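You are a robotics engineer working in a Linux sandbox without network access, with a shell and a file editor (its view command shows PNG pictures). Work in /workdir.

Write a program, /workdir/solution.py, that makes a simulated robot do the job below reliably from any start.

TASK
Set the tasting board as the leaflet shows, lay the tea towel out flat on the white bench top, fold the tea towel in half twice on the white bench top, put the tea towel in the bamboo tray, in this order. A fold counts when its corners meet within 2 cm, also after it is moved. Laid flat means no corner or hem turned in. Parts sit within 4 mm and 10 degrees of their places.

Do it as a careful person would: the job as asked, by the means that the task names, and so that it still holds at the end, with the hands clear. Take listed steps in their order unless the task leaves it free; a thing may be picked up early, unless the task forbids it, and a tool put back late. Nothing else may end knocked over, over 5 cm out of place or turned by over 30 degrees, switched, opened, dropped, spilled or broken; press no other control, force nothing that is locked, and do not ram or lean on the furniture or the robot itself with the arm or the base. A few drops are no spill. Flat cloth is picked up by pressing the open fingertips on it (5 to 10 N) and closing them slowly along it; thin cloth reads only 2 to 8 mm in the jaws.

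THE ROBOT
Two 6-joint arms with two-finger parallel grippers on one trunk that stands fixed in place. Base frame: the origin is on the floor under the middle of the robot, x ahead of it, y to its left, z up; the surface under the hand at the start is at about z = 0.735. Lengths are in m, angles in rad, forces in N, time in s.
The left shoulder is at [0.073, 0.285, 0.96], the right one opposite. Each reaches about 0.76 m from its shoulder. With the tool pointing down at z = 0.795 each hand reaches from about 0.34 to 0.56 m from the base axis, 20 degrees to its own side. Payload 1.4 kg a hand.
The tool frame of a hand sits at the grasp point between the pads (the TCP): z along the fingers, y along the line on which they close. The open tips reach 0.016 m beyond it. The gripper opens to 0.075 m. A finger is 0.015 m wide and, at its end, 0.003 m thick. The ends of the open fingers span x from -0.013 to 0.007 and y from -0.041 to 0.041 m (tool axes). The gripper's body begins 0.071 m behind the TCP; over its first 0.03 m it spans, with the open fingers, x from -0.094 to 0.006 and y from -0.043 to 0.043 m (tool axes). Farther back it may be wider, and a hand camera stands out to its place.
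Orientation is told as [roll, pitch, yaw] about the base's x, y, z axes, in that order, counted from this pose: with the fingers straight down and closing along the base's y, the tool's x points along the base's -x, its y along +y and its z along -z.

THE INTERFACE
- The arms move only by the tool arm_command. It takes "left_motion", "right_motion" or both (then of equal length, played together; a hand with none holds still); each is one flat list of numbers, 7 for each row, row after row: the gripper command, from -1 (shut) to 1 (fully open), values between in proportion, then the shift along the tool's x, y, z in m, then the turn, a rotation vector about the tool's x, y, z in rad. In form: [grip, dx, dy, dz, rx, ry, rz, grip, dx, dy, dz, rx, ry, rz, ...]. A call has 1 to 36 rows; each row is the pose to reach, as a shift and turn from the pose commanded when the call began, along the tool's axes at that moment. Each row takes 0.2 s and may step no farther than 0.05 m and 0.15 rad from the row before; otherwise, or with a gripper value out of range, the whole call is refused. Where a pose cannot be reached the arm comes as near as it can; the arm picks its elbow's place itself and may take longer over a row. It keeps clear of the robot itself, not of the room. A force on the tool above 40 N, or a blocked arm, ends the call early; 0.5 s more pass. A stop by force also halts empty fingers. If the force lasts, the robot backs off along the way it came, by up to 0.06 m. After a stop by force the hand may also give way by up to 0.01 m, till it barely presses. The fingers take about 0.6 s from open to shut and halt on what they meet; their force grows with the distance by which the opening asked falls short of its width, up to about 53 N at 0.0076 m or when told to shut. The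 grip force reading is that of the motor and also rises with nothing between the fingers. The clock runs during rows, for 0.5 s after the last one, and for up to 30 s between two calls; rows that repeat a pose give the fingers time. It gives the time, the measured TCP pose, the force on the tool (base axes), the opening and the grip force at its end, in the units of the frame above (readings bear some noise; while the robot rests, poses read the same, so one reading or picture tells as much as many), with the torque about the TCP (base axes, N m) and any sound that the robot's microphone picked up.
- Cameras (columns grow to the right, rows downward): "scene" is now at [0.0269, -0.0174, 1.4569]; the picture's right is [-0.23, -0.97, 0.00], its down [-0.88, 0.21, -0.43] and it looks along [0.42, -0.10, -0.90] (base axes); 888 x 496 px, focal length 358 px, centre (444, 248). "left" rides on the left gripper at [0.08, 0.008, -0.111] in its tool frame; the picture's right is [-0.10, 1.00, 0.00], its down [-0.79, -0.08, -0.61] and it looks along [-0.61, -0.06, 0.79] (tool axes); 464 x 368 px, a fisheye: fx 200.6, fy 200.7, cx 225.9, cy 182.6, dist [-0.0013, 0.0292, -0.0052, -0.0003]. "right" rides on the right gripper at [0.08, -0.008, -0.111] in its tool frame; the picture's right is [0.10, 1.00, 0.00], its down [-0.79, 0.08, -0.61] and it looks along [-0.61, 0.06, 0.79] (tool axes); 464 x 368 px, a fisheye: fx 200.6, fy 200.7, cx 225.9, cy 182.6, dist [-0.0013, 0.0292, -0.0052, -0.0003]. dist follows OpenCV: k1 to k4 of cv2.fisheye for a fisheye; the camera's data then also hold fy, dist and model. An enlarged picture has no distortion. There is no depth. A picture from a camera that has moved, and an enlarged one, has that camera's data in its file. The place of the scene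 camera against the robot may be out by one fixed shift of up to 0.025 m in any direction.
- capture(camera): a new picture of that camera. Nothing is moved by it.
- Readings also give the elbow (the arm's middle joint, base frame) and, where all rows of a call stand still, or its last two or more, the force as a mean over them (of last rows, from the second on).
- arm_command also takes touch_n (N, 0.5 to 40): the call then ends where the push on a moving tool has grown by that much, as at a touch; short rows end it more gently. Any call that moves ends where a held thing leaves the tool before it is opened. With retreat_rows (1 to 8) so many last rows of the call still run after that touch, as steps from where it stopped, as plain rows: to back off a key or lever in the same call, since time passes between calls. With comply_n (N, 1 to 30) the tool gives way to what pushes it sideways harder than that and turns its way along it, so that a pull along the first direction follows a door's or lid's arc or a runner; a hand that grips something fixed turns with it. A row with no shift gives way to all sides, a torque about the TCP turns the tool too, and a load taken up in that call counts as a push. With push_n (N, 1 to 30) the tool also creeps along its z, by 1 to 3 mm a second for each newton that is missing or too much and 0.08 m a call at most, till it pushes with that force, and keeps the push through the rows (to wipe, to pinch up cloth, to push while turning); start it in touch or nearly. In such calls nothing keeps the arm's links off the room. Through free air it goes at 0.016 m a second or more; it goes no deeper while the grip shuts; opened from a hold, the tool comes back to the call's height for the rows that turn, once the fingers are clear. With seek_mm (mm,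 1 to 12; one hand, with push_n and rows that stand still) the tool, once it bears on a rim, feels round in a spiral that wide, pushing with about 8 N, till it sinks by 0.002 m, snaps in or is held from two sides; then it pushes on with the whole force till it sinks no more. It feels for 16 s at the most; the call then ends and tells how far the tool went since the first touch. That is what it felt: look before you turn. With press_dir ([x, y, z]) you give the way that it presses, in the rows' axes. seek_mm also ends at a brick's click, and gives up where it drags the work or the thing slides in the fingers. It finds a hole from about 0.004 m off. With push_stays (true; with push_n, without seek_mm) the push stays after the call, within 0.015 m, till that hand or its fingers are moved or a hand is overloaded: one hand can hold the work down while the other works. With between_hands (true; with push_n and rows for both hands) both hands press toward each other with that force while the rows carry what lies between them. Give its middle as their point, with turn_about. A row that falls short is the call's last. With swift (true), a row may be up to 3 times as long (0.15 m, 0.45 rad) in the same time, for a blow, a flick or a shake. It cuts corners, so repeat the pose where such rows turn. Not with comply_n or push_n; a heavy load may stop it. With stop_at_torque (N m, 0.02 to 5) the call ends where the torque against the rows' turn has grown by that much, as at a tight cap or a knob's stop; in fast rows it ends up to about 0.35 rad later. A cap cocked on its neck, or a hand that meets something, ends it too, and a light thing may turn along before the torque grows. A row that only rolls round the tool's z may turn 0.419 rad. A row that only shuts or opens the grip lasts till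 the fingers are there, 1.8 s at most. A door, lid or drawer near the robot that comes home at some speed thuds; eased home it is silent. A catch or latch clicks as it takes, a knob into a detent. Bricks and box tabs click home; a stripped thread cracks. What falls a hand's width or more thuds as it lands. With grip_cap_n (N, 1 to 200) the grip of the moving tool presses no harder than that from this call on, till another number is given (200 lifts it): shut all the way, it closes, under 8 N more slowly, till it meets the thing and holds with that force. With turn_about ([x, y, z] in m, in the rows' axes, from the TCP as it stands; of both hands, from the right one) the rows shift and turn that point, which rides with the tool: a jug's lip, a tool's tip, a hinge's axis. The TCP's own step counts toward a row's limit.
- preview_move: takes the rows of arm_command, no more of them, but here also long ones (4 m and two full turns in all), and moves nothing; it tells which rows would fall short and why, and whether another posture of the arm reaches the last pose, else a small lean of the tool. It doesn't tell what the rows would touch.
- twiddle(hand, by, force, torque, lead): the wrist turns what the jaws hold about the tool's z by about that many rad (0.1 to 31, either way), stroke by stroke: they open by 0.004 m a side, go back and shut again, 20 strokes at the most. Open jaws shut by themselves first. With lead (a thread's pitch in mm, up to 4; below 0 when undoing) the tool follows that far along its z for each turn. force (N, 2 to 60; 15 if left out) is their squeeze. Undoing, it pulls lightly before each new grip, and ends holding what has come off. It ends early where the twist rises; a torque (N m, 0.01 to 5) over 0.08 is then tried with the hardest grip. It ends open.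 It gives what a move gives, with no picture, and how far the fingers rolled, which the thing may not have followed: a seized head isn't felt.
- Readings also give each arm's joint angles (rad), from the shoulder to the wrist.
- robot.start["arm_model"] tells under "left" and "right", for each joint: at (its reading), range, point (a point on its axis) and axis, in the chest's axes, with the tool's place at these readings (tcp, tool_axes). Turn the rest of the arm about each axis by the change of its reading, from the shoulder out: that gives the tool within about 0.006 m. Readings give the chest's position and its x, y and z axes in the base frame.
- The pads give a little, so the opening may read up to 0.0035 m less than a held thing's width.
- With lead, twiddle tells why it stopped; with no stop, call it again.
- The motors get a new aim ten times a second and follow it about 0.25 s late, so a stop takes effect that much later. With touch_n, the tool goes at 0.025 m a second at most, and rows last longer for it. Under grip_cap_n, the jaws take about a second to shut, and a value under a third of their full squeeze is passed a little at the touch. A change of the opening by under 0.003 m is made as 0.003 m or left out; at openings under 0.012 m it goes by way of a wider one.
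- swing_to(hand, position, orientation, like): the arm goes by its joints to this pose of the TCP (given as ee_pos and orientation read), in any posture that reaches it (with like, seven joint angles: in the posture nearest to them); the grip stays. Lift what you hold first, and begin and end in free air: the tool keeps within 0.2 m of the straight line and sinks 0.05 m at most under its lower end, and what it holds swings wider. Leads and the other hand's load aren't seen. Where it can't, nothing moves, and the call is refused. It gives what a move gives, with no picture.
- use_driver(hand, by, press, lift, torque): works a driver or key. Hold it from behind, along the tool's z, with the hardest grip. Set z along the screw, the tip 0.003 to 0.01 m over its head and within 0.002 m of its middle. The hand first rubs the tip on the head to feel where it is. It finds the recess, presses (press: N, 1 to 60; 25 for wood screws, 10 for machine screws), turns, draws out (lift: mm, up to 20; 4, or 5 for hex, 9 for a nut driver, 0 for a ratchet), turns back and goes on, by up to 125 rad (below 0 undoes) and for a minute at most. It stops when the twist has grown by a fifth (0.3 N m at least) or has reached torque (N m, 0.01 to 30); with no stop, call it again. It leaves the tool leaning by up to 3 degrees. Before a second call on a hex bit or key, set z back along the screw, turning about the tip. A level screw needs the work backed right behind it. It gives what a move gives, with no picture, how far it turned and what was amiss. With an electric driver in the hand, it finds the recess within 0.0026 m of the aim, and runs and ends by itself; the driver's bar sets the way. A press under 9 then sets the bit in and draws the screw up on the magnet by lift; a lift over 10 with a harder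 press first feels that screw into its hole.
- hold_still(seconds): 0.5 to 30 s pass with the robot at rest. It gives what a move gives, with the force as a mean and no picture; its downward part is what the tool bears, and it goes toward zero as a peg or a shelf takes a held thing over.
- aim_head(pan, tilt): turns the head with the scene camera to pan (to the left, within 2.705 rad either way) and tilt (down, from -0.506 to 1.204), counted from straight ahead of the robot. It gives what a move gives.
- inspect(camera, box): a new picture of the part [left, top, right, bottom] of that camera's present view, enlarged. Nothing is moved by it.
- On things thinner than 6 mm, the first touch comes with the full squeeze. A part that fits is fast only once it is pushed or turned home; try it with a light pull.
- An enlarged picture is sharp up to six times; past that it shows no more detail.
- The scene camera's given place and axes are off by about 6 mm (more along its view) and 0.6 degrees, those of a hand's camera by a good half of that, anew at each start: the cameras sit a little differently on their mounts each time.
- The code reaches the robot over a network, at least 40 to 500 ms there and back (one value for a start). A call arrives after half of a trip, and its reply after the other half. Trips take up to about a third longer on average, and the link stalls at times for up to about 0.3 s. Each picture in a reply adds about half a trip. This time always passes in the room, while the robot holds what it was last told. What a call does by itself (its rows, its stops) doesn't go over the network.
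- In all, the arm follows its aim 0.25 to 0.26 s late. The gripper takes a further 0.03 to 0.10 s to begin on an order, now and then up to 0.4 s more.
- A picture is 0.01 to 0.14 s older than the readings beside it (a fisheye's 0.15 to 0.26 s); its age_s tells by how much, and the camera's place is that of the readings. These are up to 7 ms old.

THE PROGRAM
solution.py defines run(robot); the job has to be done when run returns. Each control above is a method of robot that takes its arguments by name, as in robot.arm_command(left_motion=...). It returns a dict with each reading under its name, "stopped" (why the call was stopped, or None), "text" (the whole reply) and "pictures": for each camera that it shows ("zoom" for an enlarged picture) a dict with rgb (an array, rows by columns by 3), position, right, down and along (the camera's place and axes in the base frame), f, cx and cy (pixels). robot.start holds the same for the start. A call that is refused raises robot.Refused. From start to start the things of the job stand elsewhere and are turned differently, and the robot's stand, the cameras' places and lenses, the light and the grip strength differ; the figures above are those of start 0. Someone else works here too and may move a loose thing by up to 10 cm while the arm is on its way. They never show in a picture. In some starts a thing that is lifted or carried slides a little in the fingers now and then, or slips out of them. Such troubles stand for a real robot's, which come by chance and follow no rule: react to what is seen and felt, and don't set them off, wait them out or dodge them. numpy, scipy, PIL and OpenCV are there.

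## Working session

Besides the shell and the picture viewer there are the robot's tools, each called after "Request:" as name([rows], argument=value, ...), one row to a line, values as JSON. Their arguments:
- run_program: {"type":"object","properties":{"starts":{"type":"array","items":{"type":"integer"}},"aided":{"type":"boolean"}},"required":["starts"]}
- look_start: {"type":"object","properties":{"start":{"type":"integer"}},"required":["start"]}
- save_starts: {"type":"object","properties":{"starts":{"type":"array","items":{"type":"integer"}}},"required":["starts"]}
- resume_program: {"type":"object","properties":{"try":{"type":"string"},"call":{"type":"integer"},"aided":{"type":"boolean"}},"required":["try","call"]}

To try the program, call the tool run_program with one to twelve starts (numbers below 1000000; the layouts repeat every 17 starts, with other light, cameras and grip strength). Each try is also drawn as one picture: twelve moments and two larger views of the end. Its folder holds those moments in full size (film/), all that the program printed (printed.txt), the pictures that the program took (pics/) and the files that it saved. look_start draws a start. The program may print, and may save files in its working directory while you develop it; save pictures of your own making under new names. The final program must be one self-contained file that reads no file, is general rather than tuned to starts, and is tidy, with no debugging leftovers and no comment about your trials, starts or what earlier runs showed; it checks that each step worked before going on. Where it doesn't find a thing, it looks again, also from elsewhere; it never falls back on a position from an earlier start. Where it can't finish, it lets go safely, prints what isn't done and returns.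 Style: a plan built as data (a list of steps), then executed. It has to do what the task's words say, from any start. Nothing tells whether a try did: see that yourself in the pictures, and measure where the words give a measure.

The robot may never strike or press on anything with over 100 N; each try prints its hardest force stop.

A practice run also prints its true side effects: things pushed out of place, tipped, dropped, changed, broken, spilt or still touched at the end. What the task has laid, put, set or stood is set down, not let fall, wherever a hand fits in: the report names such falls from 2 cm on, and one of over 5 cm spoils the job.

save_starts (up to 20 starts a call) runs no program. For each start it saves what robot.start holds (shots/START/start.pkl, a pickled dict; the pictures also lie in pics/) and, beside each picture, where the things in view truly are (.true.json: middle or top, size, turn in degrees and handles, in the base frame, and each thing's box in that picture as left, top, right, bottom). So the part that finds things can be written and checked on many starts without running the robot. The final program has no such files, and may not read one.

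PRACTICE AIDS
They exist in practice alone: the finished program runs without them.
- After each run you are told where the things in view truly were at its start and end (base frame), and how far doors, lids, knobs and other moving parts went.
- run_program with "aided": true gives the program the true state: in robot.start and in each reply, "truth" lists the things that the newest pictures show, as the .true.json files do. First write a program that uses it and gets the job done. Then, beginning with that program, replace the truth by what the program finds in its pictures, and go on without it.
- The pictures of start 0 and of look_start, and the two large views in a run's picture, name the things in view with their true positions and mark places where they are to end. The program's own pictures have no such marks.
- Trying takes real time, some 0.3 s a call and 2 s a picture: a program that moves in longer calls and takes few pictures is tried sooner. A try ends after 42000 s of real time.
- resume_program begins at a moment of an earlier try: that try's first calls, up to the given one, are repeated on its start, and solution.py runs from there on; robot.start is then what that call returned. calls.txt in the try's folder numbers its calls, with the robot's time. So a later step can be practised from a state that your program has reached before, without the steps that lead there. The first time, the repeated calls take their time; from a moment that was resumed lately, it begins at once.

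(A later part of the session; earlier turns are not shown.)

```bash
cd /workdir; cat src/i_hands.py
```

```text
# ---------------------------------------------------------------- holding cloth

LAYER = 0.0018  # what a pinched layer reads in the jaws
BACK = 0.006  # how far a pinch goes back inward as it is set down
SLIP = 1.15  # how much farther the fingers turn than the towel that they press on
LOWEST_VIEW = 0.055  # a camera nearer to the bench than this sees the towel too nearly edge-on
HOLDING_BALLS = hand_balls(0.02)

# A place to pinch: the spot between the open fingertips, the way from the inner finger to the outer one, the opening,
# what a turn from the best way costs, how much farther inward the hand stands when it is shut, the angle by which the
# outer finger is the lower one, and the opening at which the fingers stop pressing.
Nip = namedtuple("Nip", "spot way opening cost slide dip gathered", defaults=(0.0, 0.0, 0.0, 0.0))
Pinch = namedtuple("Pinch", "ease nip tool")


def tips_at(point, R):
    """The tool's pose with the lowest edge of its fingertips at a point."""
    return Pose(np.asarray(point, float) - tips_of(Pose(np.zeros(3), R)), R)


def tips_of(pose):
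    return pose([0.0065 * np.clip(-4 * pose.R[2, 0], -1, 1), 0, TIP])


def when_shut(nip, tool):
    return tool.shifted(at(-nip.slide * nip.way, 0))


def pinch_options(job, room, hand, nips):
    """The ways for a hand to pinch at one of these nips, the best first."""
    balls, options = hand_balls(nips[0].opening), []
    for nip, half, lean in itertools.product(nips, (0, np.pi), (*LEANS, 0.72, 0.8)):
        yaw = wrap(bearing(nip.way) + np.pi / 2 + half)
        tool = tips_at(at(nip.spot, BENCH_Z + 0.001), rot(at(nip.dip * across(nip.way), 0)) @ tool_axes(yaw, lean))
        reach = min(job.rig.slack(hand, tool), job.rig.slack(hand, when_shut(nip, tool)) if nip.slide else np.inf)
        reach = min(reach, job.rig.slack(hand, tool.shifted(0.05 * UP)) + 0.15) / 0.6 if reach > 0 else 0.0
        clear = room.gap(tool, balls) / 0.012 if reach > 0 else 0.0
        if clear > 0.1:
            cost = 0.4 * lean ** 2 + nip.cost + 0.12 * abs(wrap(yaw - facing_out(hand, nip.spot)))
            cost += sum(0.3 for who, tried in job.failed
                        if who == hand and norm(tried.p - tool.p) < 0.015 and norm(rotvec(tried.R.T @ tool.R)) < 0.2)
            options.append(Pinch(min(reach, clear, 1.0) - cost, nip, tool))
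    return sorted(options, key=lambda option: -option.ease)


def plan_pinches(job, nips, tray_open=False):
    """The best pinches among these nips (by hand) that leave the arms room for each other; None if there are none."""
    if not all(nips.values()):
        return None
    room, balls = Room(job.blocks(tray_open=tray_open)), hand_balls(0.05)
    options = [pinch_options(job, room, hand, each)[:24] for hand, each in nips.items()]
    best = (-np.inf, None)
    for choice in sorted(itertools.product(*options), key=lambda pinches: -sum(each.ease for each in pinches)):
        ease, pinches = sum(each.ease for each in choice), dict(zip(nips, choice))
        if ease <= best[0]:
            break
        gap = 1.0 if len(choice) == 1 else min(
            arms_gap({hand: each.tool for hand, each in pinches.items()}, balls),
            arms_gap({hand: when_shut(each.nip, each.tool) for hand, each in pinches.items()}, HOLDING_BALLS))
        if gap > 0.004:
            best = max(best, (ease - 30 * max(0.03 - gap, 0), pinches), key=lambda option: option[0])
    return best[1]


def ease_of(pinches):
    return min(each.ease for each in pinches.values()) if pinches else -9.0


def can_pinch(job, pinches):
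    """Whether the robot would bring the hands to these pinches and let them press."""
    return job.rig.can_go({hand: job.way_to(hand, each.tool) + [each.tool.shifted(by * UP) for by in (0.04, 0.0, -0.02)]
                           for hand, each in pinches.items()})


def checked_pinches(job, nips):
    """The best pinches among these nips that the robot would make; None if there are none."""
    for _ in range(4):
        pinches = plan_pinches(job, nips)
        if not pinches or can_pinch(job, pinches):
            return pinches
        alone = [hand for hand, each in pinches.items() if not can_pinch(job, {hand: each})]
        job.failed += [(hand, pinches[hand].tool) for hand in alone or pinches]
    return None


def easiest_pinch(job, nips):
    """The best pinch among these nips for either hand, with the other one out of the way; None if there is none."""
    hands = sorted(SIDES, key=lambda hand: -ease_of(plan_pinches(job, {hand: nips})))
    for hand in hands:
        job.park([OTHER[hand]])
        pinches = checked_pinches(job, {hand: nips})
        if pinches:
            return pinches
    return None


def camera_height(tool):
    return tool([0.08, 0, -0.111])[2] - BENCH_Z


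def lies_low(job, cloth):
    """Whether the towel is folded or nearly spread out, and not in a heap."""
    return bool(job.folds) or cloth.area > 0.7 * TOWEL_SIDE ** 2


def sight_cloth(job, hand, cloth, spot, shift):
    """Sets a hand right by the towel's outline round a spot, as both cameras see it; a flat towel also tells its tilt."""
    if camera_height(job.rig.pose(hand)) < LOWEST_VIEW:
        return
    reach, tilt = (0.32, 0.01) if lies_low(job, cloth) else (0.08, 0.004)
    view, edge, known = job.hand_view(hand), cloth.edge_near(spot, reach), upright(at(spot, cloth.chart.z))
    hidden = job.finger_mask(hand, view) + opened((view.light < 0.3) & ~is_cloth(view), 2)
    fit = fit_pose([view], lambda eye, _: [edge], known, [*shift, tilt, tilt, 0.015], [0.014, 0.009, 0.005, 0.003],
                   [hidden], near=0.002)
    dbg("cloth seen", hand, (fit.pose.p - known.p) * 1e3, np.degrees(rotvec(fit.pose.R)), fit.share)
    if fit.share > 0.45:
        job.rig.register(hand, [view], fit.pose, known)


def find_fingertip(view, cloud):
    """How far a finger, given as points round it, stands from there in a picture from above, and how well it shows."""
    tip = cloud[:4].mean(0)
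    chart = Chart(tip, 0.04, 0.0005, tip[2])
    finger, away = chart.draw(view, view.covered([cloud], 0)) > 0.5, norm(chart.points - tip)
    inside, around = finger & (away < 0.016), ~finger & (away < 0.016)
    dark = chart.draw(view, (view.teal < 0.78 * np.percentile(view.teal, 90)) & (view.light < 0.6))
    score = cv2.filter2D(dark, -1, inside / inside.sum() - around / around.sum()) * (away < 0.02)
    _, best, _, cell = cv2.minMaxLoc(score)
    return at(chart.place(cell) - tip[:2], 0), best


def sight_tips(job, hand):
    """Sets a hand right by its nearer fingertip as the scene camera sees it; False if that doesn't show."""
    rig = job.rig
    clouds = [rig.pose(hand)(cloud) for cloud in finger_clouds(rig.width(hand) - 0.002)]  # the rim mirrors the towel
    cloud = min(clouds, key=lambda each: norm(each[0] - job.scene.pose.p))
    shift, score = find_fingertip(rig.zoom("scene", job.scene, cloud[0] + 0.06 * np.concatenate([np.eye(3), -np.eye(3)])), cloud)
    dbg("tip seen", hand, shift * 1e3, score)
    if score > 0.7:
        rig.offset[hand] = rig.offset[hand] + shift
    return score > 0.7


def sight_close(job, hand, cloth, spot, height_slack):
    """Sets a hand right that is close over the towel."""
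    if not (lies_low(job, cloth) and sight_tips(job, hand)):
        sight_cloth(job, hand, cloth, spot, [0.005, 0.005, height_slack])


def tune(job, hand):
    """Has a hand look at the tray or the board, unless it has been set right by one of them."""
    if hand in job.sighted:
        return
    slab = min((slab for slab in (job.tray, job.board) if slab), key=lambda s: norm((s.p - shoulder(hand))[:2]))
    yaw = facing_out(hand, slab.p)
    pose = Pose(at(slab.p[:2] - 0.06 * heading(yaw), 0.87), tool_axes(yaw, 0.1))
    job.come_to({hand: drawn_in(job.rig, hand, pose, 0.4)}, 0.05)
    view = job.hand_view(hand)
    if slab is job.tray:
        job.sight_tray(hand, view)
    else:
        job.sight_board(hand, view, job.on_board())


def push_on(rig, ways, **options):
    """Moves hands through poses, going on where the robot stops because cloth has left the fingers."""
    for _ in range(4):
        try:
            return rig.move(ways, **options)
        except Stopped as stop:
            if "left the" not in str(stop):
                raise
        hand, way = next(iter(ways.items()))
        passed = np.argmin([norm(pose.p - rig.pose(hand).p) for pose in way])
        ways = {hand: way[min(passed + 1, len(way) - 1):] for hand, way in ways.items()}
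        options["pace"] = np.min(options.get("pace", 0.03))
    raise Trouble("the cloth keeps catching on the fingers")


def sweep(rig, shifts, opening, rows):
    """Opens or shuts fingers that press on the cloth while the hands shift along it."""
    starts, done = {hand: (rig.reading(hand), rig.lead(hand), rig.opening[hand]) for hand in shifts}, 0
    for _ in range(4):
        try:
            return rig.play(rig.spaced({
                hand: [(rig.ahead(hand, pose.shifted(share * at(shifts[hand], 0)), lead), width + share * (opening - width))
                       for share in np.arange(done + 1, rows + 1) / rows] for hand, (pose, lead, width) in starts.items()}))
        except Stopped as stop:
            if "left the" not in str(stop):
                raise
        share = min((rig.width(hand) - width) / (opening - width or 1.0) for hand, (_, _, width) in starts.items())
        done = int(np.clip(share * rows, done, rows - 1))
    raise Trouble("the cloth keeps catching on the fingers")


def come_over(job, cloth, pinches):
    """Brings hands over their pinches, and sets them right by the towel."""
    rig = job.rig
    opening = max(each.nip.opening for each in pinches.values())
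    job.come_to({hand: drawn_in(rig, hand, each.tool.shifted(max(0.035, 0.095 - camera_height(each.tool)) * UP), 0.05)
                 for hand, each in pinches.items()}, opening)
    for hand, each in pinches.items():
        if each.nip.opening < opening:
            rig.grip([hand], each.nip.opening)
        sight_cloth(job, hand, cloth, each.nip.spot, [0.007, 0.007, 0.003])


def press_on(job, cloth, pinches, force, within, layers=1):
    """Sets the fingertips down on the towel by eye, within so much of their spots, and presses."""
    rig = job.rig
    come_over(job, cloth, pinches)
    push_on(rig, {hand: [each.tool.shifted(0.018 * UP)] for hand, each in pinches.items()}, pace=0.012)
    for hand, each in pinches.items():
        spot, tool, bias = each.nip.spot, each.tool.shifted(0.001 * (layers - 1) * UP), np.zeros(3)
        for more in (2, 1, 0):
            for _ in range(4):
                rig.settle(hand, tool.shifted(bias + (0.006 + 0.002 * layers) * UP))
                sight_close(job, hand, cloth, spot, 0.002)
                dbg("hover", hand, (rig.pose(hand).p - tool.p - bias) * 1e3)
                if norm((rig.pose(hand).p - tool.p - bias)[:2]) < within:
                    break
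            rig.settle(hand, rig.pose(hand).at_height(tool.p[2]), sink=True, press=force)
            sunk = tool.p[2] - rig.pose(hand).p[2]
            if rig.state[hand + "_contact_force"][2] > 4:
                rig.offset[hand] = rig.offset[hand] + sunk * UP
            sight_close(job, hand, cloth, spot, 0.0005)
            miss = at(rig.pose(hand).p - tool.p, 0)
            dbg("pressed", hand, sunk * 1e3, (rig.pose(hand).p - tool.p) * 1e3, rig.state[hand + "_contact_force"])
            if not more or abs(miss[:2] @ each.nip.way) < 1.2 * within and norm(miss) < 2 * within:
                break
            bias = bias - 0.5 * miss
            push_on(rig, {hand: [rig.pose(hand).shifted(0.008 * UP)]})
    dbg("TRUE", "pressed")


def pinch(job, cloth, pinches, force, within, layers=1):
    """Presses the open fingertips on the towel, shuts them along it and lifts them a little."""
    rig = job.rig
    job.failed += [(hand, each.tool) for hand, each in pinches.items()]
    press_on(job, cloth, pinches, force, within, layers)
    slides = {hand: each.nip.slide * each.nip.way for hand, each in pinches.items()}
    job.outer = {hand: np.sign(each.tool.R[:2, 1] @ each.nip.way) for hand, each in pinches.items() if each.nip.slide}
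    gathered = min(each.nip.gathered for each in pinches.values())
    sweep(rig, {hand: -slide for hand, slide in slides.items()}, gathered, V["rows"])
    if gathered:
        dbg("TRUE", "gathered", V["peek"] and [job.hand_view(h) and 0 for h in pinches])
        push_on(rig, {hand: [rig.pose(hand).shifted(V["rise"] * UP)] for hand in pinches}, opening=0.0, press=V["press2"])
    rig.grip(pinches, 0.0, rows=2, grip_cap_n=200)
    dbg("TRUE", "shut")
    if min(rig.width(hand) for hand in pinches) < 0.35 * LAYER:
        sweep(rig, {hand: 1.2 * slide for hand, slide in slides.items()}, min(each.nip.opening for each in pinches.values()), 8)
        lift_off(job, pinches)
        raise Trouble("the fingers didn't catch the towel")
    haul(job, {hand: [rig.pose(hand).shifted(0.015 * UP)] for hand in pinches}, pace=0.008)
    dbg("TRUE", "lifted")
    del job.failed[-len(pinches):]


def haul(job, ways, **options):
    """Moves hands that hold the towel, and checks that they still do."""
    push_on(job.rig, ways, **options)
    if min(job.rig.width(hand) for hand in ways) < 0.35 * LAYER:
        raise Trouble("the fingers don't hold the towel")


HOLDING_TRIALS = sorted((abs(tilt) + 2 * abs(turn), tilt, turn)
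                        for tilt in np.arange(-4, 12) * 0.12 for turn in np.arange(-5, 6) * 0.25)


def holding_at(job, room, hand, point, R, limit=np.inf):
    """The strain and the pose of a hand with its fingertips at a point and axes as like R as the arm can have them."""
    axis, best = -at(across(heading(facing_out(hand, point))), 0), (limit, None)
    for cost, tilt, turn in HOLDING_TRIALS:
        if cost >= best[0]:
            break
        pose = tips_at(point, rot(axis * tilt) @ rot(UP * turn) @ R)
        cost += 3 * max(0.5 - job.rig.slack(hand, pose), 0)
        if cost < best[0]:
            low = (pose(HOLDING_BALLS[:, :3])[:, 2] - HOLDING_BALLS[:, 3])[HOLDING_BALLS[:, 2] < -0.04].min()
            cost += 150 * (max(0.012 - room.gap(pose, HOLDING_BALLS), 0) + max(BENCH_Z + 0.014 - low, 0))
            best = min(best, (cost, pose), key=lambda option: option[0])
    return best


def along(job, points, axes):
    """Ways (by hand) for fingertips that go through points, with axes like these."""
    room = Room(job.blocks(tray_open=True))
    return {hand: [holding_at(job, room, hand, point, axes[hand])[1] for point in points[hand]] for hand in points}


def release(job, slides, opening):
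    """Opens the fingers as they slide on, and lifts them clear."""
    rig = job.rig
    push_on(rig, {hand: [rig.pose(hand).shifted(at(slide, 0))] for hand, slide in slides.items()}, opening=opening, pace=0.008)
    rig.grip(slides, opening, rows=2)
    dbg("TRUE", "opened")
    lift_off(job, slides)


def lift_off(job, hands):
    rig, job.outer = job.rig, {}
    up = {hand: job.over(hand, rig.pose(hand), rig.pose(hand).p[2] + 0.05, 0.02) for hand in hands}
    push_on(rig, {hand: [up[hand], aside] for hand, aside in job.parted(up).items()}, pace=0.015)


def free_stroke(job, hand, shift, opening):
    """As much of a level shift as a hand has room and reach for."""
    room, balls, pose = Room(job.blocks(tray_open=True)), hand_balls(opening), job.rig.pose(hand)
    return next((by for by in np.linspace(at(shift, 0), 0, 12)
                 if room.gap(pose.shifted(by), balls) > 0.004 and job.rig.slack(hand, pose.shifted(by)) > 0), np.zeros(3))


def smooth_out(job, hands, opening, onward, back=BACK):
    """Undoes the pinches: presses them on the bench and opens the fingers as they stroke outward and draw the towel on."""
    rig = job.rig
    outward = {hand: job.outer[hand] * unit(rig.pose(hand).R[:2, 1]) for hand in hands}
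    down = {hand: rig.pose(hand).shifted(at(-back * way, BENCH_Z + 0.001 - tips_of(rig.pose(hand))[2]))
            for hand, way in outward.items()}
    rig.move({hand: [pose] for hand, pose in down.items()}, pace=0.007, then_press=5.0)
    dbg("TRUE", "down")
    sweep(rig, {hand: free_stroke(job, hand, (opening / 2 + back + 0.004) * way + onward, opening)
                for hand, way in outward.items()}, opening, 8)
    dbg("TRUE", "opened")
    lift_off(job, outward)


def upper_side(pose):
    """The way from the lower finger of a tilted hand to the upper one."""
    return pose.R[:, 1] * np.clip(pose.R[2, 1] / 0.2, -1, 1)


def slip_out(job, hands, steps, opening):
    """Lifts the upper finger of tilted hands off the towel and draws the lower one out from under it, by these steps."""
    rig = job.rig
    push_on(rig, {hand: [rig.pose(hand).shifted(upper_side(rig.pose(hand)) * opening / 2)] for hand in hands},
            opening=opening, pace=0.004)
    rig.grip(hands, opening, rows=3)
    dbg("TRUE", "opened")
    poses = {hand: rig.pose(hand) for hand in hands}
    push_on(rig, along(job, {hand: tips_of(pose) + np.array(steps) for hand, pose in poses.items()},
                       {hand: pose.R for hand, pose in poses.items()}), pace=0.01)
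    dbg("TRUE", "out")
    lift_off(job, hands)


def slide_towel(job, cloth, layers, moves):
    """Presses the open fingertips on the towel's middle and slides it by the easiest of these turns and goals."""
    rig, room, balls, box = job.rig, Room(job.blocks(tray_open=True)), hand_balls(FULL_OPENING), cloth.box()
    middle, long = cloth.middle, np.argmax(sides_of(box))
    if cloth.depth_at(middle) < 0.03:
        middle = cloth.inset(middle, min(0.03, 0.9 * cloth.depth.max()))
    nips = [Nip(middle, heading(bearing(box[long - 3] - box[long]) + angle), FULL_OPENING, 0.3 * abs(angle))
            for angle in np.arange(-1, 3) * np.pi / 4]
    options = []
    for hand in SIDES:
        for each, (turn, goal) in itertools.product(pinch_options(job, room, hand, nips), moves):
            way = [upright(at(middle + share * (goal - cloth.middle), 0), share * SLIP * turn) @ each.tool.shifted(at(-middle, 0))
                   for share in (0.25, 0.5, 0.75, 1.0)]
            ease = min(min(rig.slack(hand, pose) / 0.6, room.gap(pose, balls) / 0.012) for pose in way)
            options.append((min(ease, 1.0) + each.ease if ease > 0 else -np.inf, hand, each, way, turn))
    ease, hand, each, way, turn = max(options, key=lambda option: option[0], default=[-np.inf] * 5)
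    if ease == -np.inf:
        raise Trouble("the towel's middle is out of reach")
    dbg("slide", hand, ease, turn, middle, way[-1].p, tool_yaw(each.tool))
    press_on(job, cloth, {hand: each}, 7.0, 0.012, layers)
    push_on(rig, {hand: [pose.at_height(rig.pose(hand).p[2]) for pose in way]}, pace=0.01, turn=0.08, press=7.0)
    dbg("TRUE", "slid", rig.state[hand + "_contact_force"])
    lift_off(job, [hand])
    job.folds = [heading(bearing(way) + turn) for way in job.folds]
```

```bash
cd /workdir; cat src/k_folds.py
```

```text
# ---------------------------------------------------------------- folding the towel and putting it away

TILT = 0.8  # how far the fingers point back as they lay a crease down

# How a fold is made: the layers that it starts from; for both ends of its crease, the pinch's opening and how far inside
# the outline it is; the opening at which the fingers stop pressing, their force and their leeway; how far the hems hang
# over the bench, and how high the fingertips end.
Fold = namedtuple("Fold", "layers openings insets gathered force within clear end")
FIRST_FOLD = Fold(1, (0.039, 0.039), (0.009, 0.009), 0.012, 7.0, 0.002, 0.035, 0.005)
SECOND_FOLD = Fold(2, (0.039, 0.067), (0.018, 0.018), 0.012, 10.0, 0.002, 0.035, 0.007)

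# Where the held towel is to be: the place of the fingertips' middle, its turn since it was taken, and the fingers' tilt.
Stage = namedtuple("Stage", "point turn tilt")


def middle_of(pinches):
    return np.mean([each.nip.spot for each in pinches.values()], 0)


def held_poses(job, room, pinches, stage):
    """By hand, the strain and the pose at a stage."""
    spin, middle, widest = rot(UP * stage.turn), middle_of(pinches), max(each.nip.opening for each in pinches.values())
    points = {hand: stage.point + spin @ at(each.nip.spot - middle, 0) + (widest - each.nip.opening) / 2 * rot(1.7 * stage.tilt) @ UP
              for hand, each in pinches.items()}
    return {hand: holding_at(job, room, hand, points[hand], rot(stage.tilt) @ spin @ each.tool.R) for hand, each in pinches.items()}


def move_held(job, pinches, stages, pace=0.02, turn=0.11):
    room = Room(job.blocks(tray_open=True))
    poses = [held_poses(job, room, pinches, stage) for stage in stages]
    haul(job, {hand: [each[hand][1] for each in poses] for hand in pinches}, pace=pace, turn=turn)


def laying_stages(fold, goal, way, turn):
    """The stages that trail the doubled towel down, going this way, till the fingertips are at the goal."""
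    length, tilt = (TOWEL_SIDE - max(fold.openings)) / 2, TILT * np.cross(UP, way)
    steps = ((0.2, length + fold.clear, 0.0), (0.1, length + fold.clear - 0.07, 0.3), (0.062, 0.05, 0.75),
             (0.03, fold.end + 0.012, 1.0), (0.015, fold.end + 0.002, 1.0), (0.0, fold.end, 1.0))
    return [Stage(at(goal - back * way[:2], BENCH_Z + rise), turn, share * tilt) for back, rise, share in steps]


def choose_lay(job, fold, pinches, width, way, turn, goals):
    """The stages for the goal, among these with their costs, that has most room for the towel and suits the arms best."""
    solid, room, best = Room(job.blocks()), Room(job.blocks(tray_open=True)), (np.inf, None)

    def crowding(goal):
        corners = np.array([goal + ahead * way[:2] + side * width / 2 * across(way)
                            for ahead, side in ((0.025, -1), (0.025, 1), (-0.2, 1), (-0.2, -1))])
        border = lifted(border_of(corners), BENCH_Z)
        return 30 * (max(0.035 - solid.distance(border).min(), 0) + max(0.03 + beyond_edge(job.bench, BENCH_HALF, border).max(), 0))

    for cost, goal in sorted(((cost + crowding(goal), goal) for cost, goal in goals), key=lambda option: option[0]):
        if cost >= best[0]:
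            break
        stages = laying_stages(fold, goal, way, turn)
        checks = ((stages[0], 0.3), (stages[-1], 1.0), (stages[-1]._replace(point=stages[-1].point + 0.04 * way), 0.5))
        for stage, weight in checks:
            strains, poses = zip(*held_poses(job, room, pinches, stage).values())
            cost += weight * sum(strains) + 40 * max(0.015 - arms_gap(dict(zip(pinches, poses)), HOLDING_BALLS), 0)
        best = min(best, (cost, stages), key=lambda option: option[0])
    dbg("lay plan", best[0], best[1][-1].point, way, turn)
    return best[1]


def fold_by_crease(job, cloth, fold, pinches, stages, way):
    """Lifts the towel by the line of its crease, so that the halves hang together, and trails them down."""
    first, level = stages[0], np.zeros(3)
    start, top = at(middle_of(pinches), BENCH_Z), at(middle_of(pinches), first.point[2])
    pinch(job, cloth, pinches, fold.force, fold.within, fold.layers)
    move_held(job, pinches, [Stage(start + share * (top - start), 0.0, level) for share in (0.3, 0.65, 1.0)])
    dbg("TRUE", "hung", [job.hand_view(hand) and 0 for hand in pinches])
    move_held(job, pinches, [Stage(top + share * (first.point - top), share * first.turn, level) for share in (0.33, 0.66, 1.0)])
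    job.rig.call("hold_still", seconds=1.0)
    dbg("TRUE", "ready")
    move_held(job, pinches, stages[1:], [SWEEP, 0.035, 0.02, 0.012, 0.012], 0.25)
    dbg("TRUE", "laid", [job.rig.pose(h).R[:, 2].round(2).tolist() for h in pinches])
    slip_out(job, pinches, [0.045 * way + 0.006 * UP], 0.01 + 0.002 * fold.layers)
    job.folds.append(way[:2])


def crease_nips(fold, ends):
    """By hand, the nips on the line between two points of the outline."""
    line = unit(ends[1] - ends[0])
    hands = ("right", "left") if line[1] > 0 else ("left", "right")
    return {hand: [Nip(end + side * inset * line, across(line), opening, gathered=fold.gathered)]
            for hand, end, side, inset, opening in zip(hands, ends, (1, -1), fold.insets, fold.openings)}


def fold_across(job, cloth, fold, ends):
    """Folds the towel along the line through two points, and lays it down with the crease toward the robot."""
    middle, line = ends.mean(0), unit(ends[1] - ends[0])
    ends = [cloth.edge_toward(middle, side * line) for side in (-1, 1)]
    pinches, way = checked_pinches(job, crease_nips(fold, ends)), -job.place.R[:, 0]
    if not pinches:
        return False
    dbg("crease pinches", *[(h, p.nip.spot.round(3).tolist(), p.tool.R[:, 2].round(2).tolist(), round(tool_yaw(p.tool), 2), round(p.ease, 2)) for h, p in pinches.items()])
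    goals = [(3 * norm(np.subtract(offset, [-0.02, 0])), job.place([*offset, 0])[:2])
             for offset in itertools.product(np.arange(-0.06, 0.03, 0.015), np.arange(-0.04, 0.07, 0.02))]
    turn = wrap(2 * (bearing(way) - bearing(across(line)))) / 2
    fold_by_crease(job, cloth, fold, pinches, choose_lay(job, fold, pinches, TOWEL_SIDE / fold.layers, way, turn, goals), way)
    return True


def fold_once(job):
    cloth = look_at_towel(job)
    square = cloth.square(job.place.yaw)
    if flaws_among(cloth.gaps(square), 0.006):
        raise Undone("the towel doesn't lie flat")
    ends = middles_of(square)[[0, 2]]
    if not fold_across(job, cloth, FIRST_FOLD._replace(**V["f1"]), ends):
        slide_towel(job, cloth, 1, [(wrap(job.place.yaw + np.pi / 2 - bearing(ends[1] - ends[0])), job.place.p[:2])])
        raise Trouble("the towel had to be moved within reach")


def look_at_folded(job):
    """Checks that the towel lies as the folds should have left it.

    Gives the towel, its outline's corners, the number of the side that is the last crease, and the way out across that."""
    cloth = look_at_towel(job, 2 * len(job.folds))
    quad = cloth.quad()
    crease = np.argmax(-np.array([across(side) for side in unit(np.roll(quad, -1, 0) - quad)]) @ job.folds[-1])
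    job.folds[-1] = -across(unit(quad[crease - 3] - quad[crease]))
    sides = np.roll(sides_of(quad), -crease)
    wanted = TOWEL_SIDE * np.array([1.0, 0.5, 1.0, 0.5] if len(job.folds) == 1 else [0.5] * 4)
    dbg("FOLDED", len(job.folds), sides, sides_of(cloth.box()), cloth.misses(np.roll(quad, -crease, 0)), cloth.area / TOWEL_SIDE ** 2)
    if np.abs(sides - wanted).max() > V["neat"]:
        raise Undone("the corners of the folded towel don't meet")
    return cloth, quad, crease, job.folds[-1]


def press_crease(job):
    """Presses the fingertips on the first crease, which the fold leaves standing up."""
    cloth, quad, crease, out = look_at_folded(job)
    for share in (0.21, 0.79):
        spot = quad[crease] + share * (quad[crease - 3] - quad[crease]) - V["crease_in"] * out
        pinches = easiest_pinch(job, [Nip(spot, across(out), FULL_OPENING)])
        if pinches:
            press_on(job, cloth, pinches, 9.0, 0.01, 2)
            job.rig.call("hold_still", seconds=V["hold"])
            lift_off(job, pinches)


def turn_lengthwise(job):
    """Slides the doubled towel to where both hands can take its middle, with an end toward the robot."""
    cloth, _, _, out = look_at_folded(job)

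    def ease(spot):
        offset, angle = spot
        middle, line = job.place([*offset, 0])[:2], heading(job.place.yaw + np.pi / 2 + angle)
        ends = middle + np.outer([-1, 1], TOWEL_SIDE / 4 * line)
        return ease_of(plan_pinches(job, crease_nips(SECOND_FOLD, ends))) - 2 * norm(offset) - 0.3 * abs(angle)

    offset, angle = max(itertools.product(itertools.product((-0.025, 0.0, 0.025), (-0.03, 0.0, 0.03)), (-0.3, 0.0, 0.3)), key=ease)
    turns = wrap(job.place.yaw + angle + np.array([-0.5, 0.5]) * np.pi - bearing(out))
    dbg("lengthwise", offset, angle)
    slide_towel(job, cloth, 2, [(turn, job.place([*offset, 0])[:2]) for turn in turns if abs(turn) < 2.2])


def fold_again(job):
    cloth, quad, crease, out = look_at_folded(job)
    ends = middles_of(quad)[[crease, crease - 2]]
    if abs(out @ job.place.R[:2, 0]) > 0.55 or not fold_across(job, cloth, SECOND_FOLD._replace(**V["f2"]), ends):
        turn_lengthwise(job)
        raise Trouble("the towel had to be moved within reach")


def into_tray(job):
    """The way along one of the tray's sides that leads from the towel's place into it."""
    ways = heading(job.tray.yaw + np.arange(4) * np.pi / 2)
    return ways[np.argmax(ways @ (job.tray.p - job.place.p)[:2])]


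def turn_to_tray(job):
    """Slides the folded towel in front of the tray, with its last crease toward it."""
    cloth, _, _, out = look_at_folded(job)
    way = into_tray(job)
    slide_towel(job, cloth, 4, [(wrap(bearing(way) - bearing(out)), job.tray.p[:2] - (TRAY_HALF[0] + 0.12 + TOWEL_SIDE / 4) * way)])


def scoop(job, cloth, pinches, out):
    """Slides the lower finger of a tilted hand in under the folded towel's crease, and shuts the other one on it."""
    rig, opening = job.rig, 0.03
    (hand, each), = pinches.items()
    start = Stage(at(each.nip.spot + 0.045 * out[:2], BENCH_Z + 0.001), 0.0, TILT * np.cross(UP, out))
    shut = held_poses(job, Room(job.blocks(tray_open=True)), pinches, start)[hand][1]
    wide = shut.shifted(upper_side(shut) * opening / 2)
    job.come_to({hand: wide.shifted(0.04 * UP)}, opening)
    for height in (0.02, 0.008):
        sight_cloth(job, hand, cloth, each.nip.spot, [0.007, 0.007, 0.003])
        rig.settle(hand, wide.shifted(height * UP))
    rig.settle(hand, wide.shifted(-0.004 * UP), sink=True, press=4.0)
    dbg("TRUE", "down", (rig.pose(hand).p - wide.p) * 1e3, rig.state[hand + "_contact_force"])
    rig.offset[hand] = rig.offset[hand] + (wide.p[2] - rig.pose(hand).p[2]) * UP
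    for forward in (0.0, 0.02, V["under"]):
        push_on(rig, {hand: [wide.shifted(V["hover"] * UP - forward * out)]}, pace=0.006)
        dbg("TRUE", "round", (rig.pose(hand).p - wide.p) * 1e3, rig.state[hand + "_contact_force"])
    dbg("view", job.hand_view(hand) and 0)
    now = rig.pose(hand)
    push_on(rig, {hand: [now.shifted(-upper_side(now) * opening / 2)]}, opening=0.0, pace=0.003)
    rig.grip([hand], 0.0, rows=2, grip_cap_n=200)
    dbg("TRUE", "shut")
    if rig.width(hand) < 0.35 * LAYER:
        raise Trouble("the fingers didn't get round the folded towel")


def put_in_tray(job):
    """Takes the folded towel by its last crease and draws it low over the rim into the tray."""
    cloth, quad, crease, out = look_at_folded(job)
    way, out, edge = at(into_tray(job), 0), at(out, 0), middles_of(quad)[crease]
    pinches = plan_pinches(job, {"left": [Nip(edge - 0.028 * out[:2], out[:2], 0.03)]}) if way @ out > 0.8 else None
    if not pinches:
        turn_to_tray(job)
        raise Trouble("the towel had to be moved within reach")
    scoop(job, cloth, pinches, out)
    now, turn, tilt = tips_of(job.rig.pose("left")), wrap(bearing(way) - bearing(out)), TILT * np.cross(UP, way)
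    aside = (now[:2] - cloth.box().mean(0)) @ across(out)
    goal = at(job.tray.p[:2] + (TOWEL_SIDE / 4 - 0.005) * way[:2] + aside * across(way), TRAY_FLOOR_Z + 0.007)
    rim = at(goal - 0.185 * way, BENCH_Z + V["over"])
    move_held(job, pinches, [Stage(now + (rim - now) * [0.4, 0.4, 0.7], turn / 2, rot(-UP * turn / 2) @ tilt),
                             Stage(rim, turn, tilt), Stage(rim + 0.11 * way, turn, tilt),
                             Stage(goal - 0.02 * way + 0.018 * UP, turn, 0.8 * tilt), Stage(goal, turn, 0.6 * tilt)], 0.012)
    dbg("TRUE", "laid")
    slip_out(job, pinches, [0.012 * way + 0.012 * UP, 0.025 * way + 0.04 * UP], 0.014)


def check_tray(job):
    cloth, _, _, out = look_at_folded(job)
    dbg("TRAY", job.tray.inverse()(lifted(cloth.box(), 0))[:, :2].round(3).tolist())
    if beyond_edge(job.tray, TRAY_HALF, lifted(cloth.line, BENCH_Z)).max() > -0.005:
        slide_towel(job, cloth, 8, [(wrap(4 * (job.tray.yaw - bearing(out))) / 4, job.tray.p[:2])])
        raise Trouble("the towel had to be moved off the tray's rim")
```

```bash
cd /workdir; ls runs | awk -F_ '{print $1}' | sort | uniq -c | awk '{printf "%s:%s ",$2,$1}'; echo; for d in runs/018_start192 runs/016_start172 runs/018_start201; do echo == $d; cat $d/printed.txt | cut -c1-200 | head -12; grep -E "survey|grasp|PLACED|STEP" $d/dbg.txt | cut -c1-260 | head -24; done
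```

```text
002:1 003:1 004:1 005:1 006:3 007:1 008:12 009:1 010:8 011:12 015:2 016:12 017:12 018:12 019:1 020:1 021:1 022:1 023:1 024:1 025:1 026:1 027:1 028:1 029:1 030:1 031:1 032:1 033:1 034:1 035:1 036:1 037:12 038:1 039:1 040:1 041:1 042:1 043:1 044:1 045:1 046:1 047:1 048:1 049:1 050:1 051:1 052:1 053:1 054:1 055:1 056:1 057:1 058:1 059:1 060:1 
== runs/018_start192
put the cup 1 in its place: no hand can move the cup
put the cup 1 in its place: no hand can move the cup
put the cup 1 in its place: no hand can move the cup
put the cup 1 in its place: no hand can move the cup
put the cup 1 in its place: no hand can move the cup
put the cup 1 in its place: no hand can move the cup
put the cup 3 in its place: no hand can move the cup
put the cup 3 in its place: no hand can move the cup
put the cup 3 in its place: no hand can move the cup
put the cup 3 in its place: no hand can move the cup
put the cup 3 in its place: no hand can move the cup
put the cup 3 in its place: no hand can move the cup
   0    0.0 STEP look the bench over
  11    5.6 survey [ 0.442 -0.212  0.751] -92.0247 [] ('teapot', [0.306, -0.072, 0.735]) ('lid', [0.314, -0.296, 0.735]) ('cup', [0.216, -0.298, 0.735]) ('cup', [0.197, -0.134, 0.735]) ('cup', [0.368, -0.412, 0.735])
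  11    5.6 STEP put the teapot in its place
  20    5.6 survey [ 0.442 -0.212  0.751] -92.0417 [] ('teapot', [0.306, -0.072, 0.735]) ('lid', [0.314, -0.296, 0.735]) ('cup', [0.197, -0.134, 0.735]) ('cup', [0.216, -0.298, 0.735]) ('cup', [0.368, -0.412, 0.735])
  20    5.6 grasp teapot 0.7919 right 0.0 1.62 -1.6064 None
  41   32.6 at grasp [0.112 1.464 0.611]
  65   58.1 PLACED teapot [ 1.272 -1.006 -0.043] 0.7419 0.0827
  65   58.1 STEP put the lid in its place
  74   63.7 survey [ 0.442 -0.212  0.751] -92.032 ['teapot'] ('lid', [0.314, -0.296, 0.735]) ('cup', [0.197, -0.134, 0.735]) ('cup', [0.216, -0.298, 0.735]) ('cup', [0.368, -0.412, 0.735])
  74   63.7 grasp lid 0.7674 right 0.0 0.0 0.1391 None
  91   80.4 at grasp [-0.514  1.223 -0.336]
 115  102.0 PLACED lid [ 0.432 -0.314  0.842] 0.2761 0.0
 115  102.0 STEP put the cup 1 in its place
 123  107.4 survey [ 0.442 -0.212  0.751] -92.0389 ['teapot', 'lid'] ('cup', [0.216, -0.298, 0.735]) ('cup', [0.197, -0.134, 0.735]) ('cup', [0.369, -0.412, 0.735])
 130  107.4 survey [ 0.442 -0.212  0.751] -92.0355 ['teapot', 'lid'] ('cup', [0.197, -0.134, 0.735]) ('cup', [0.216, -0.298, 0.735]) ('cup', [0.368, -0.412, 0.735])
 137  107.4 survey [ 0.442 -0.212  0.751] -92.0383 ['teapot', 'lid'] ('cup', [0.197, -0.134, 0.735]) ('cup', [0.216, -0.298, 0.735]) ('cup', [0.368, -0.412, 0.735])
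 144  107.4 survey [ 0.442 -0.212  0.751] -92.04 ['teapot', 'lid'] ('cup', [0.197, -0.134, 0.735]) ('cup', [0.216, -0.298, 0.735]) ('cup', [0.368, -0.412, 0.735])
 151  107.4 survey [ 0.442 -0.212  0.751] -92.0344 ['teapot', 'lid'] ('cup', [0.197, -0.134, 0.735]) ('cup', [0.216, -0.298, 0.735]) ('cup', [0.368, -0.412, 0.735])
 158  107.4 survey [ 0.442 -0.212  0.751] -92.0376 ['teapot', 'lid'] ('cup', [0.197, -0.134, 0.735]) ('cup', [0.216, -0.298, 0.735]) ('cup', [0.368, -0.412, 0.735])
 158  107.4 STEP put the cup 2 in its place
 165  107.4 survey [ 0.442 -0.212  0.751] -92.031 ['teapot', 'lid'] ('cup', [0.197, -0.134, 0.735]) ('cup', [0.216, -0.298, 0.735]) ('cup', [0.368, -0.412, 0.735])
 165  107.4 grasp cup 2 0.9661 right 0.12 5.9342 -0.0354 None
 182  138.5 at grasp [1.685 0.357 0.992]
 203  157.6 PLACED cup 2 [-0.482  0.255  0.389] 0.2908 0.0
== runs/016_start172
put the teapot in its place: the hand's camera doesn't show the teapot clearly
put the teapot in its place: no hand can move the teapot
put the teapot in its place: no hand can move the teapot
put the teapot in its place: no hand can move the teapot
put the teapot in its place: no hand can move the teapot
put the teapot in its place: no hand can move the teapot
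real 232 clock 81.2 calls 142
   0    0.0 STEP look the bench over
  17    6.1 survey [ 0.574 -0.357  0.751] -93.3307 [] ('teapot', [0.405, -0.283, 0.735]) ('lid', [0.435, -0.143, 0.735]) ('cup', [0.357, -0.065, 0.735]) ('cup', [0.32, -0.537, 0.735]) ('cup', [0.328, -0.422, 0.735])
  17    6.1 STEP put the teapot in its place
  30    6.1 survey [ 0.574 -0.357  0.751] -93.3155 [] ('teapot', [0.406, -0.283, 0.735]) ('lid', [0.435, -0.143, 0.735]) ('cup', [0.32, -0.537, 0.735]) ('cup', [0.357, -0.064, 0.735]) ('cup', [0.328, -0.422, 0.735])
  30    6.1 grasp teapot 0.4333 right 0.62 0.688 0.9893 None
  51   48.0 at grasp [1.341 1.39  0.422]
  85   81.2 survey [ 0.686 -0.401  0.751] -91.2727 [] ('teapot', [0.4, -0.322, 0.735]) ('lid', [0.435, -0.143, 0.735]) ('cup', [0.328, -0.422, 0.735]) ('cup', [0.32, -0.537, 0.735]) ('cup', [0.357, -0.065, 0.735])
  99   81.2 survey [ 0.686 -0.401  0.751] -91.2645 [] ('teapot', [0.4, -0.322, 0.735]) ('lid', [0.435, -0.143, 0.735]) ('cup', [0.32, -0.537, 0.735]) ('cup', [0.328, -0.422, 0.735]) ('cup', [0.357, -0.065, 0.735])
 113   81.2 survey [ 0.686 -0.401  0.751] -91.2657 [] ('teapot', [0.4, -0.322, 0.735]) ('lid', [0.435, -0.143, 0.735]) ('cup', [0.32, -0.537, 0.735]) ('cup', [0.328, -0.422, 0.735]) ('cup', [0.357, -0.065, 0.735])
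 129   81.2 survey [ 0.686 -0.401  0.751] -91.2686 [] ('teapot', [0.4, -0.322, 0.735]) ('lid', [0.435, -0.143, 0.735]) ('cup', [0.32, -0.537, 0.735]) ('cup', [0.357, -0.065, 0.735]) ('cup', [0.328, -0.422, 0.735])
 142   81.2 survey [ 0.686 -0.401  0.751] -91.2665 [] ('teapot', [0.4, -0.322, 0.735]) ('lid', [0.435, -0.143, 0.735]) ('cup', [0.357, -0.065, 0.735]) ('cup', [0.32, -0.537, 0.735]) ('cup', [0.328, -0.422, 0.735])
== runs/018_start201
put the teapot in its place: the hand's camera doesn't show the teapot clearly
put the lid in its place: the lid doesn't sit right
put the lid in its place: no loose lid is in view
put the lid in its place: no loose lid is in view
put the lid in its place: no loose lid is in view
put the lid in its place: no loose lid is in view
put the lid in its place: no loose lid is in view
put the cup 2 in its place: the cup doesn't sit right
put the cup 2 in its place: the cup doesn't sit right
spread True 0.86 [226 259 266 289 339 391]
fold the towel in half: stopped in row 10 (right hand): the held thing left the tool; the commanded pose is now the measured one
fold_once True 0.5 [  6  39 277 282 291 296]
   0    0.0 STEP look the bench over
  12    5.9 survey [ 0.5   -0.407  0.751] -87.2995 [] ('teapot', [0.352, -0.129, 0.735]) ('lid', [0.367, -0.466, 0.735]) ('cup', [0.263, -0.291, 0.735]) ('cup', [0.351, -0.238, 0.735]) ('cup', [0.369, -0.355, 0.735])
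  12    5.9 STEP put the teapot in its place
  22    5.9 survey [ 0.5   -0.407  0.751] -87.2919 [] ('teapot', [0.352, -0.129, 0.735]) ('lid', [0.367, -0.466, 0.735]) ('cup', [0.263, -0.29, 0.735]) ('cup', [0.351, -0.238, 0.735]) ('cup', [0.369, -0.355, 0.735])
  22    5.9 grasp teapot 0.807 right 0.0 1.86 -1.5235 None
  40   34.0 survey [ 0.5   -0.407  0.751] -87.2866 [] ('teapot', [0.296, -0.07, 0.735]) ('lid', [0.367, -0.466, 0.735]) ('cup', [0.263, -0.29, 0.735]) ('cup', [0.351, -0.238, 0.735]) ('cup', [0.369, -0.355, 0.735])
  40   34.0 grasp teapot 0.807 right 0.0 2.0 -1.5234 None
  61   61.7 at grasp [-0.976  0.418 -0.533]
  90   99.8 PLACED teapot [ 0.057 -0.866  0.436] 0.5932 0.0112
  90   99.8 STEP put the lid in its place
 101  105.5 survey [ 0.5   -0.407  0.751] -87.3342 ['teapot'] ('lid', [0.367, -0.467, 0.735]) ('cup', [0.263, -0.291, 0.735]) ('cup', [0.351, -0.238, 0.735]) ('cup', [0.369, -0.355, 0.735])
 101  105.5 grasp lid 0.7142 right 0.0 5.7596 1.6173 None
 114  122.0 at grasp [ 0.692  1.811 -0.446]
 152  163.2 PLACED lid [ 0.622 -0.617  3.02 ] 0.0879 0.0
 164  173.5 survey [ 0.5   -0.407  0.751] -87.3289 ['teapot'] ('cup', [0.263, -0.291, 0.735]) ('cup', [0.351, -0.238, 0.735]) ('cup', [0.369, -0.355, 0.735])
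 172  173.5 survey [ 0.5   -0.407  0.751] -87.3276 ['teapot'] ('cup', [0.263, -0.291, 0.735]) ('cup', [0.351, -0.238, 0.735]) ('cup', [0.369, -0.355, 0.735])
 181  173.5 survey [ 0.5   -0.407  0.751] -87.3269 ['teapot'] ('cup', [0.263, -0.29, 0.735]) ('cup', [0.351, -0.238, 0.735]) ('cup', [0.369, -0.355, 0.735])
 190  173.5 survey [ 0.5   -0.407  0.751] -87.3255 ['teapot'] ('cup', [0.263, -0.29, 0.735]) ('cup', [0.351, -0.238, 0.735]) ('cup', [0.369, -0.355, 0.735])
 199  173.5 survey [ 0.5   -0.407  0.751] -87.326 ['teapot'] ('cup', [0.263, -0.291, 0.735]) ('cup', [0.351, -0.238, 0.735]) ('cup', [0.369, -0.355, 0.735])
 199  173.5 STEP put the cup 1 in its place
 208  173.5 survey [ 0.5   -0.407  0.751] -87.3279 ['teapot'] ('cup', [0.263, -0.29, 0.735]) ('cup', [0.351, -0.238, 0.735]) ('cup', [0.369, -0.355, 0.735])
 208  173.5 grasp cup 1 0.9888 right 0.0 6.1087 -0.477 None
 229  213.0 at grasp [ 0.66  -0.28  -0.014]
 254  237.3 PLACED cup 1 [ 0.565 -0.401  0.466] 0.4792 0.0
```

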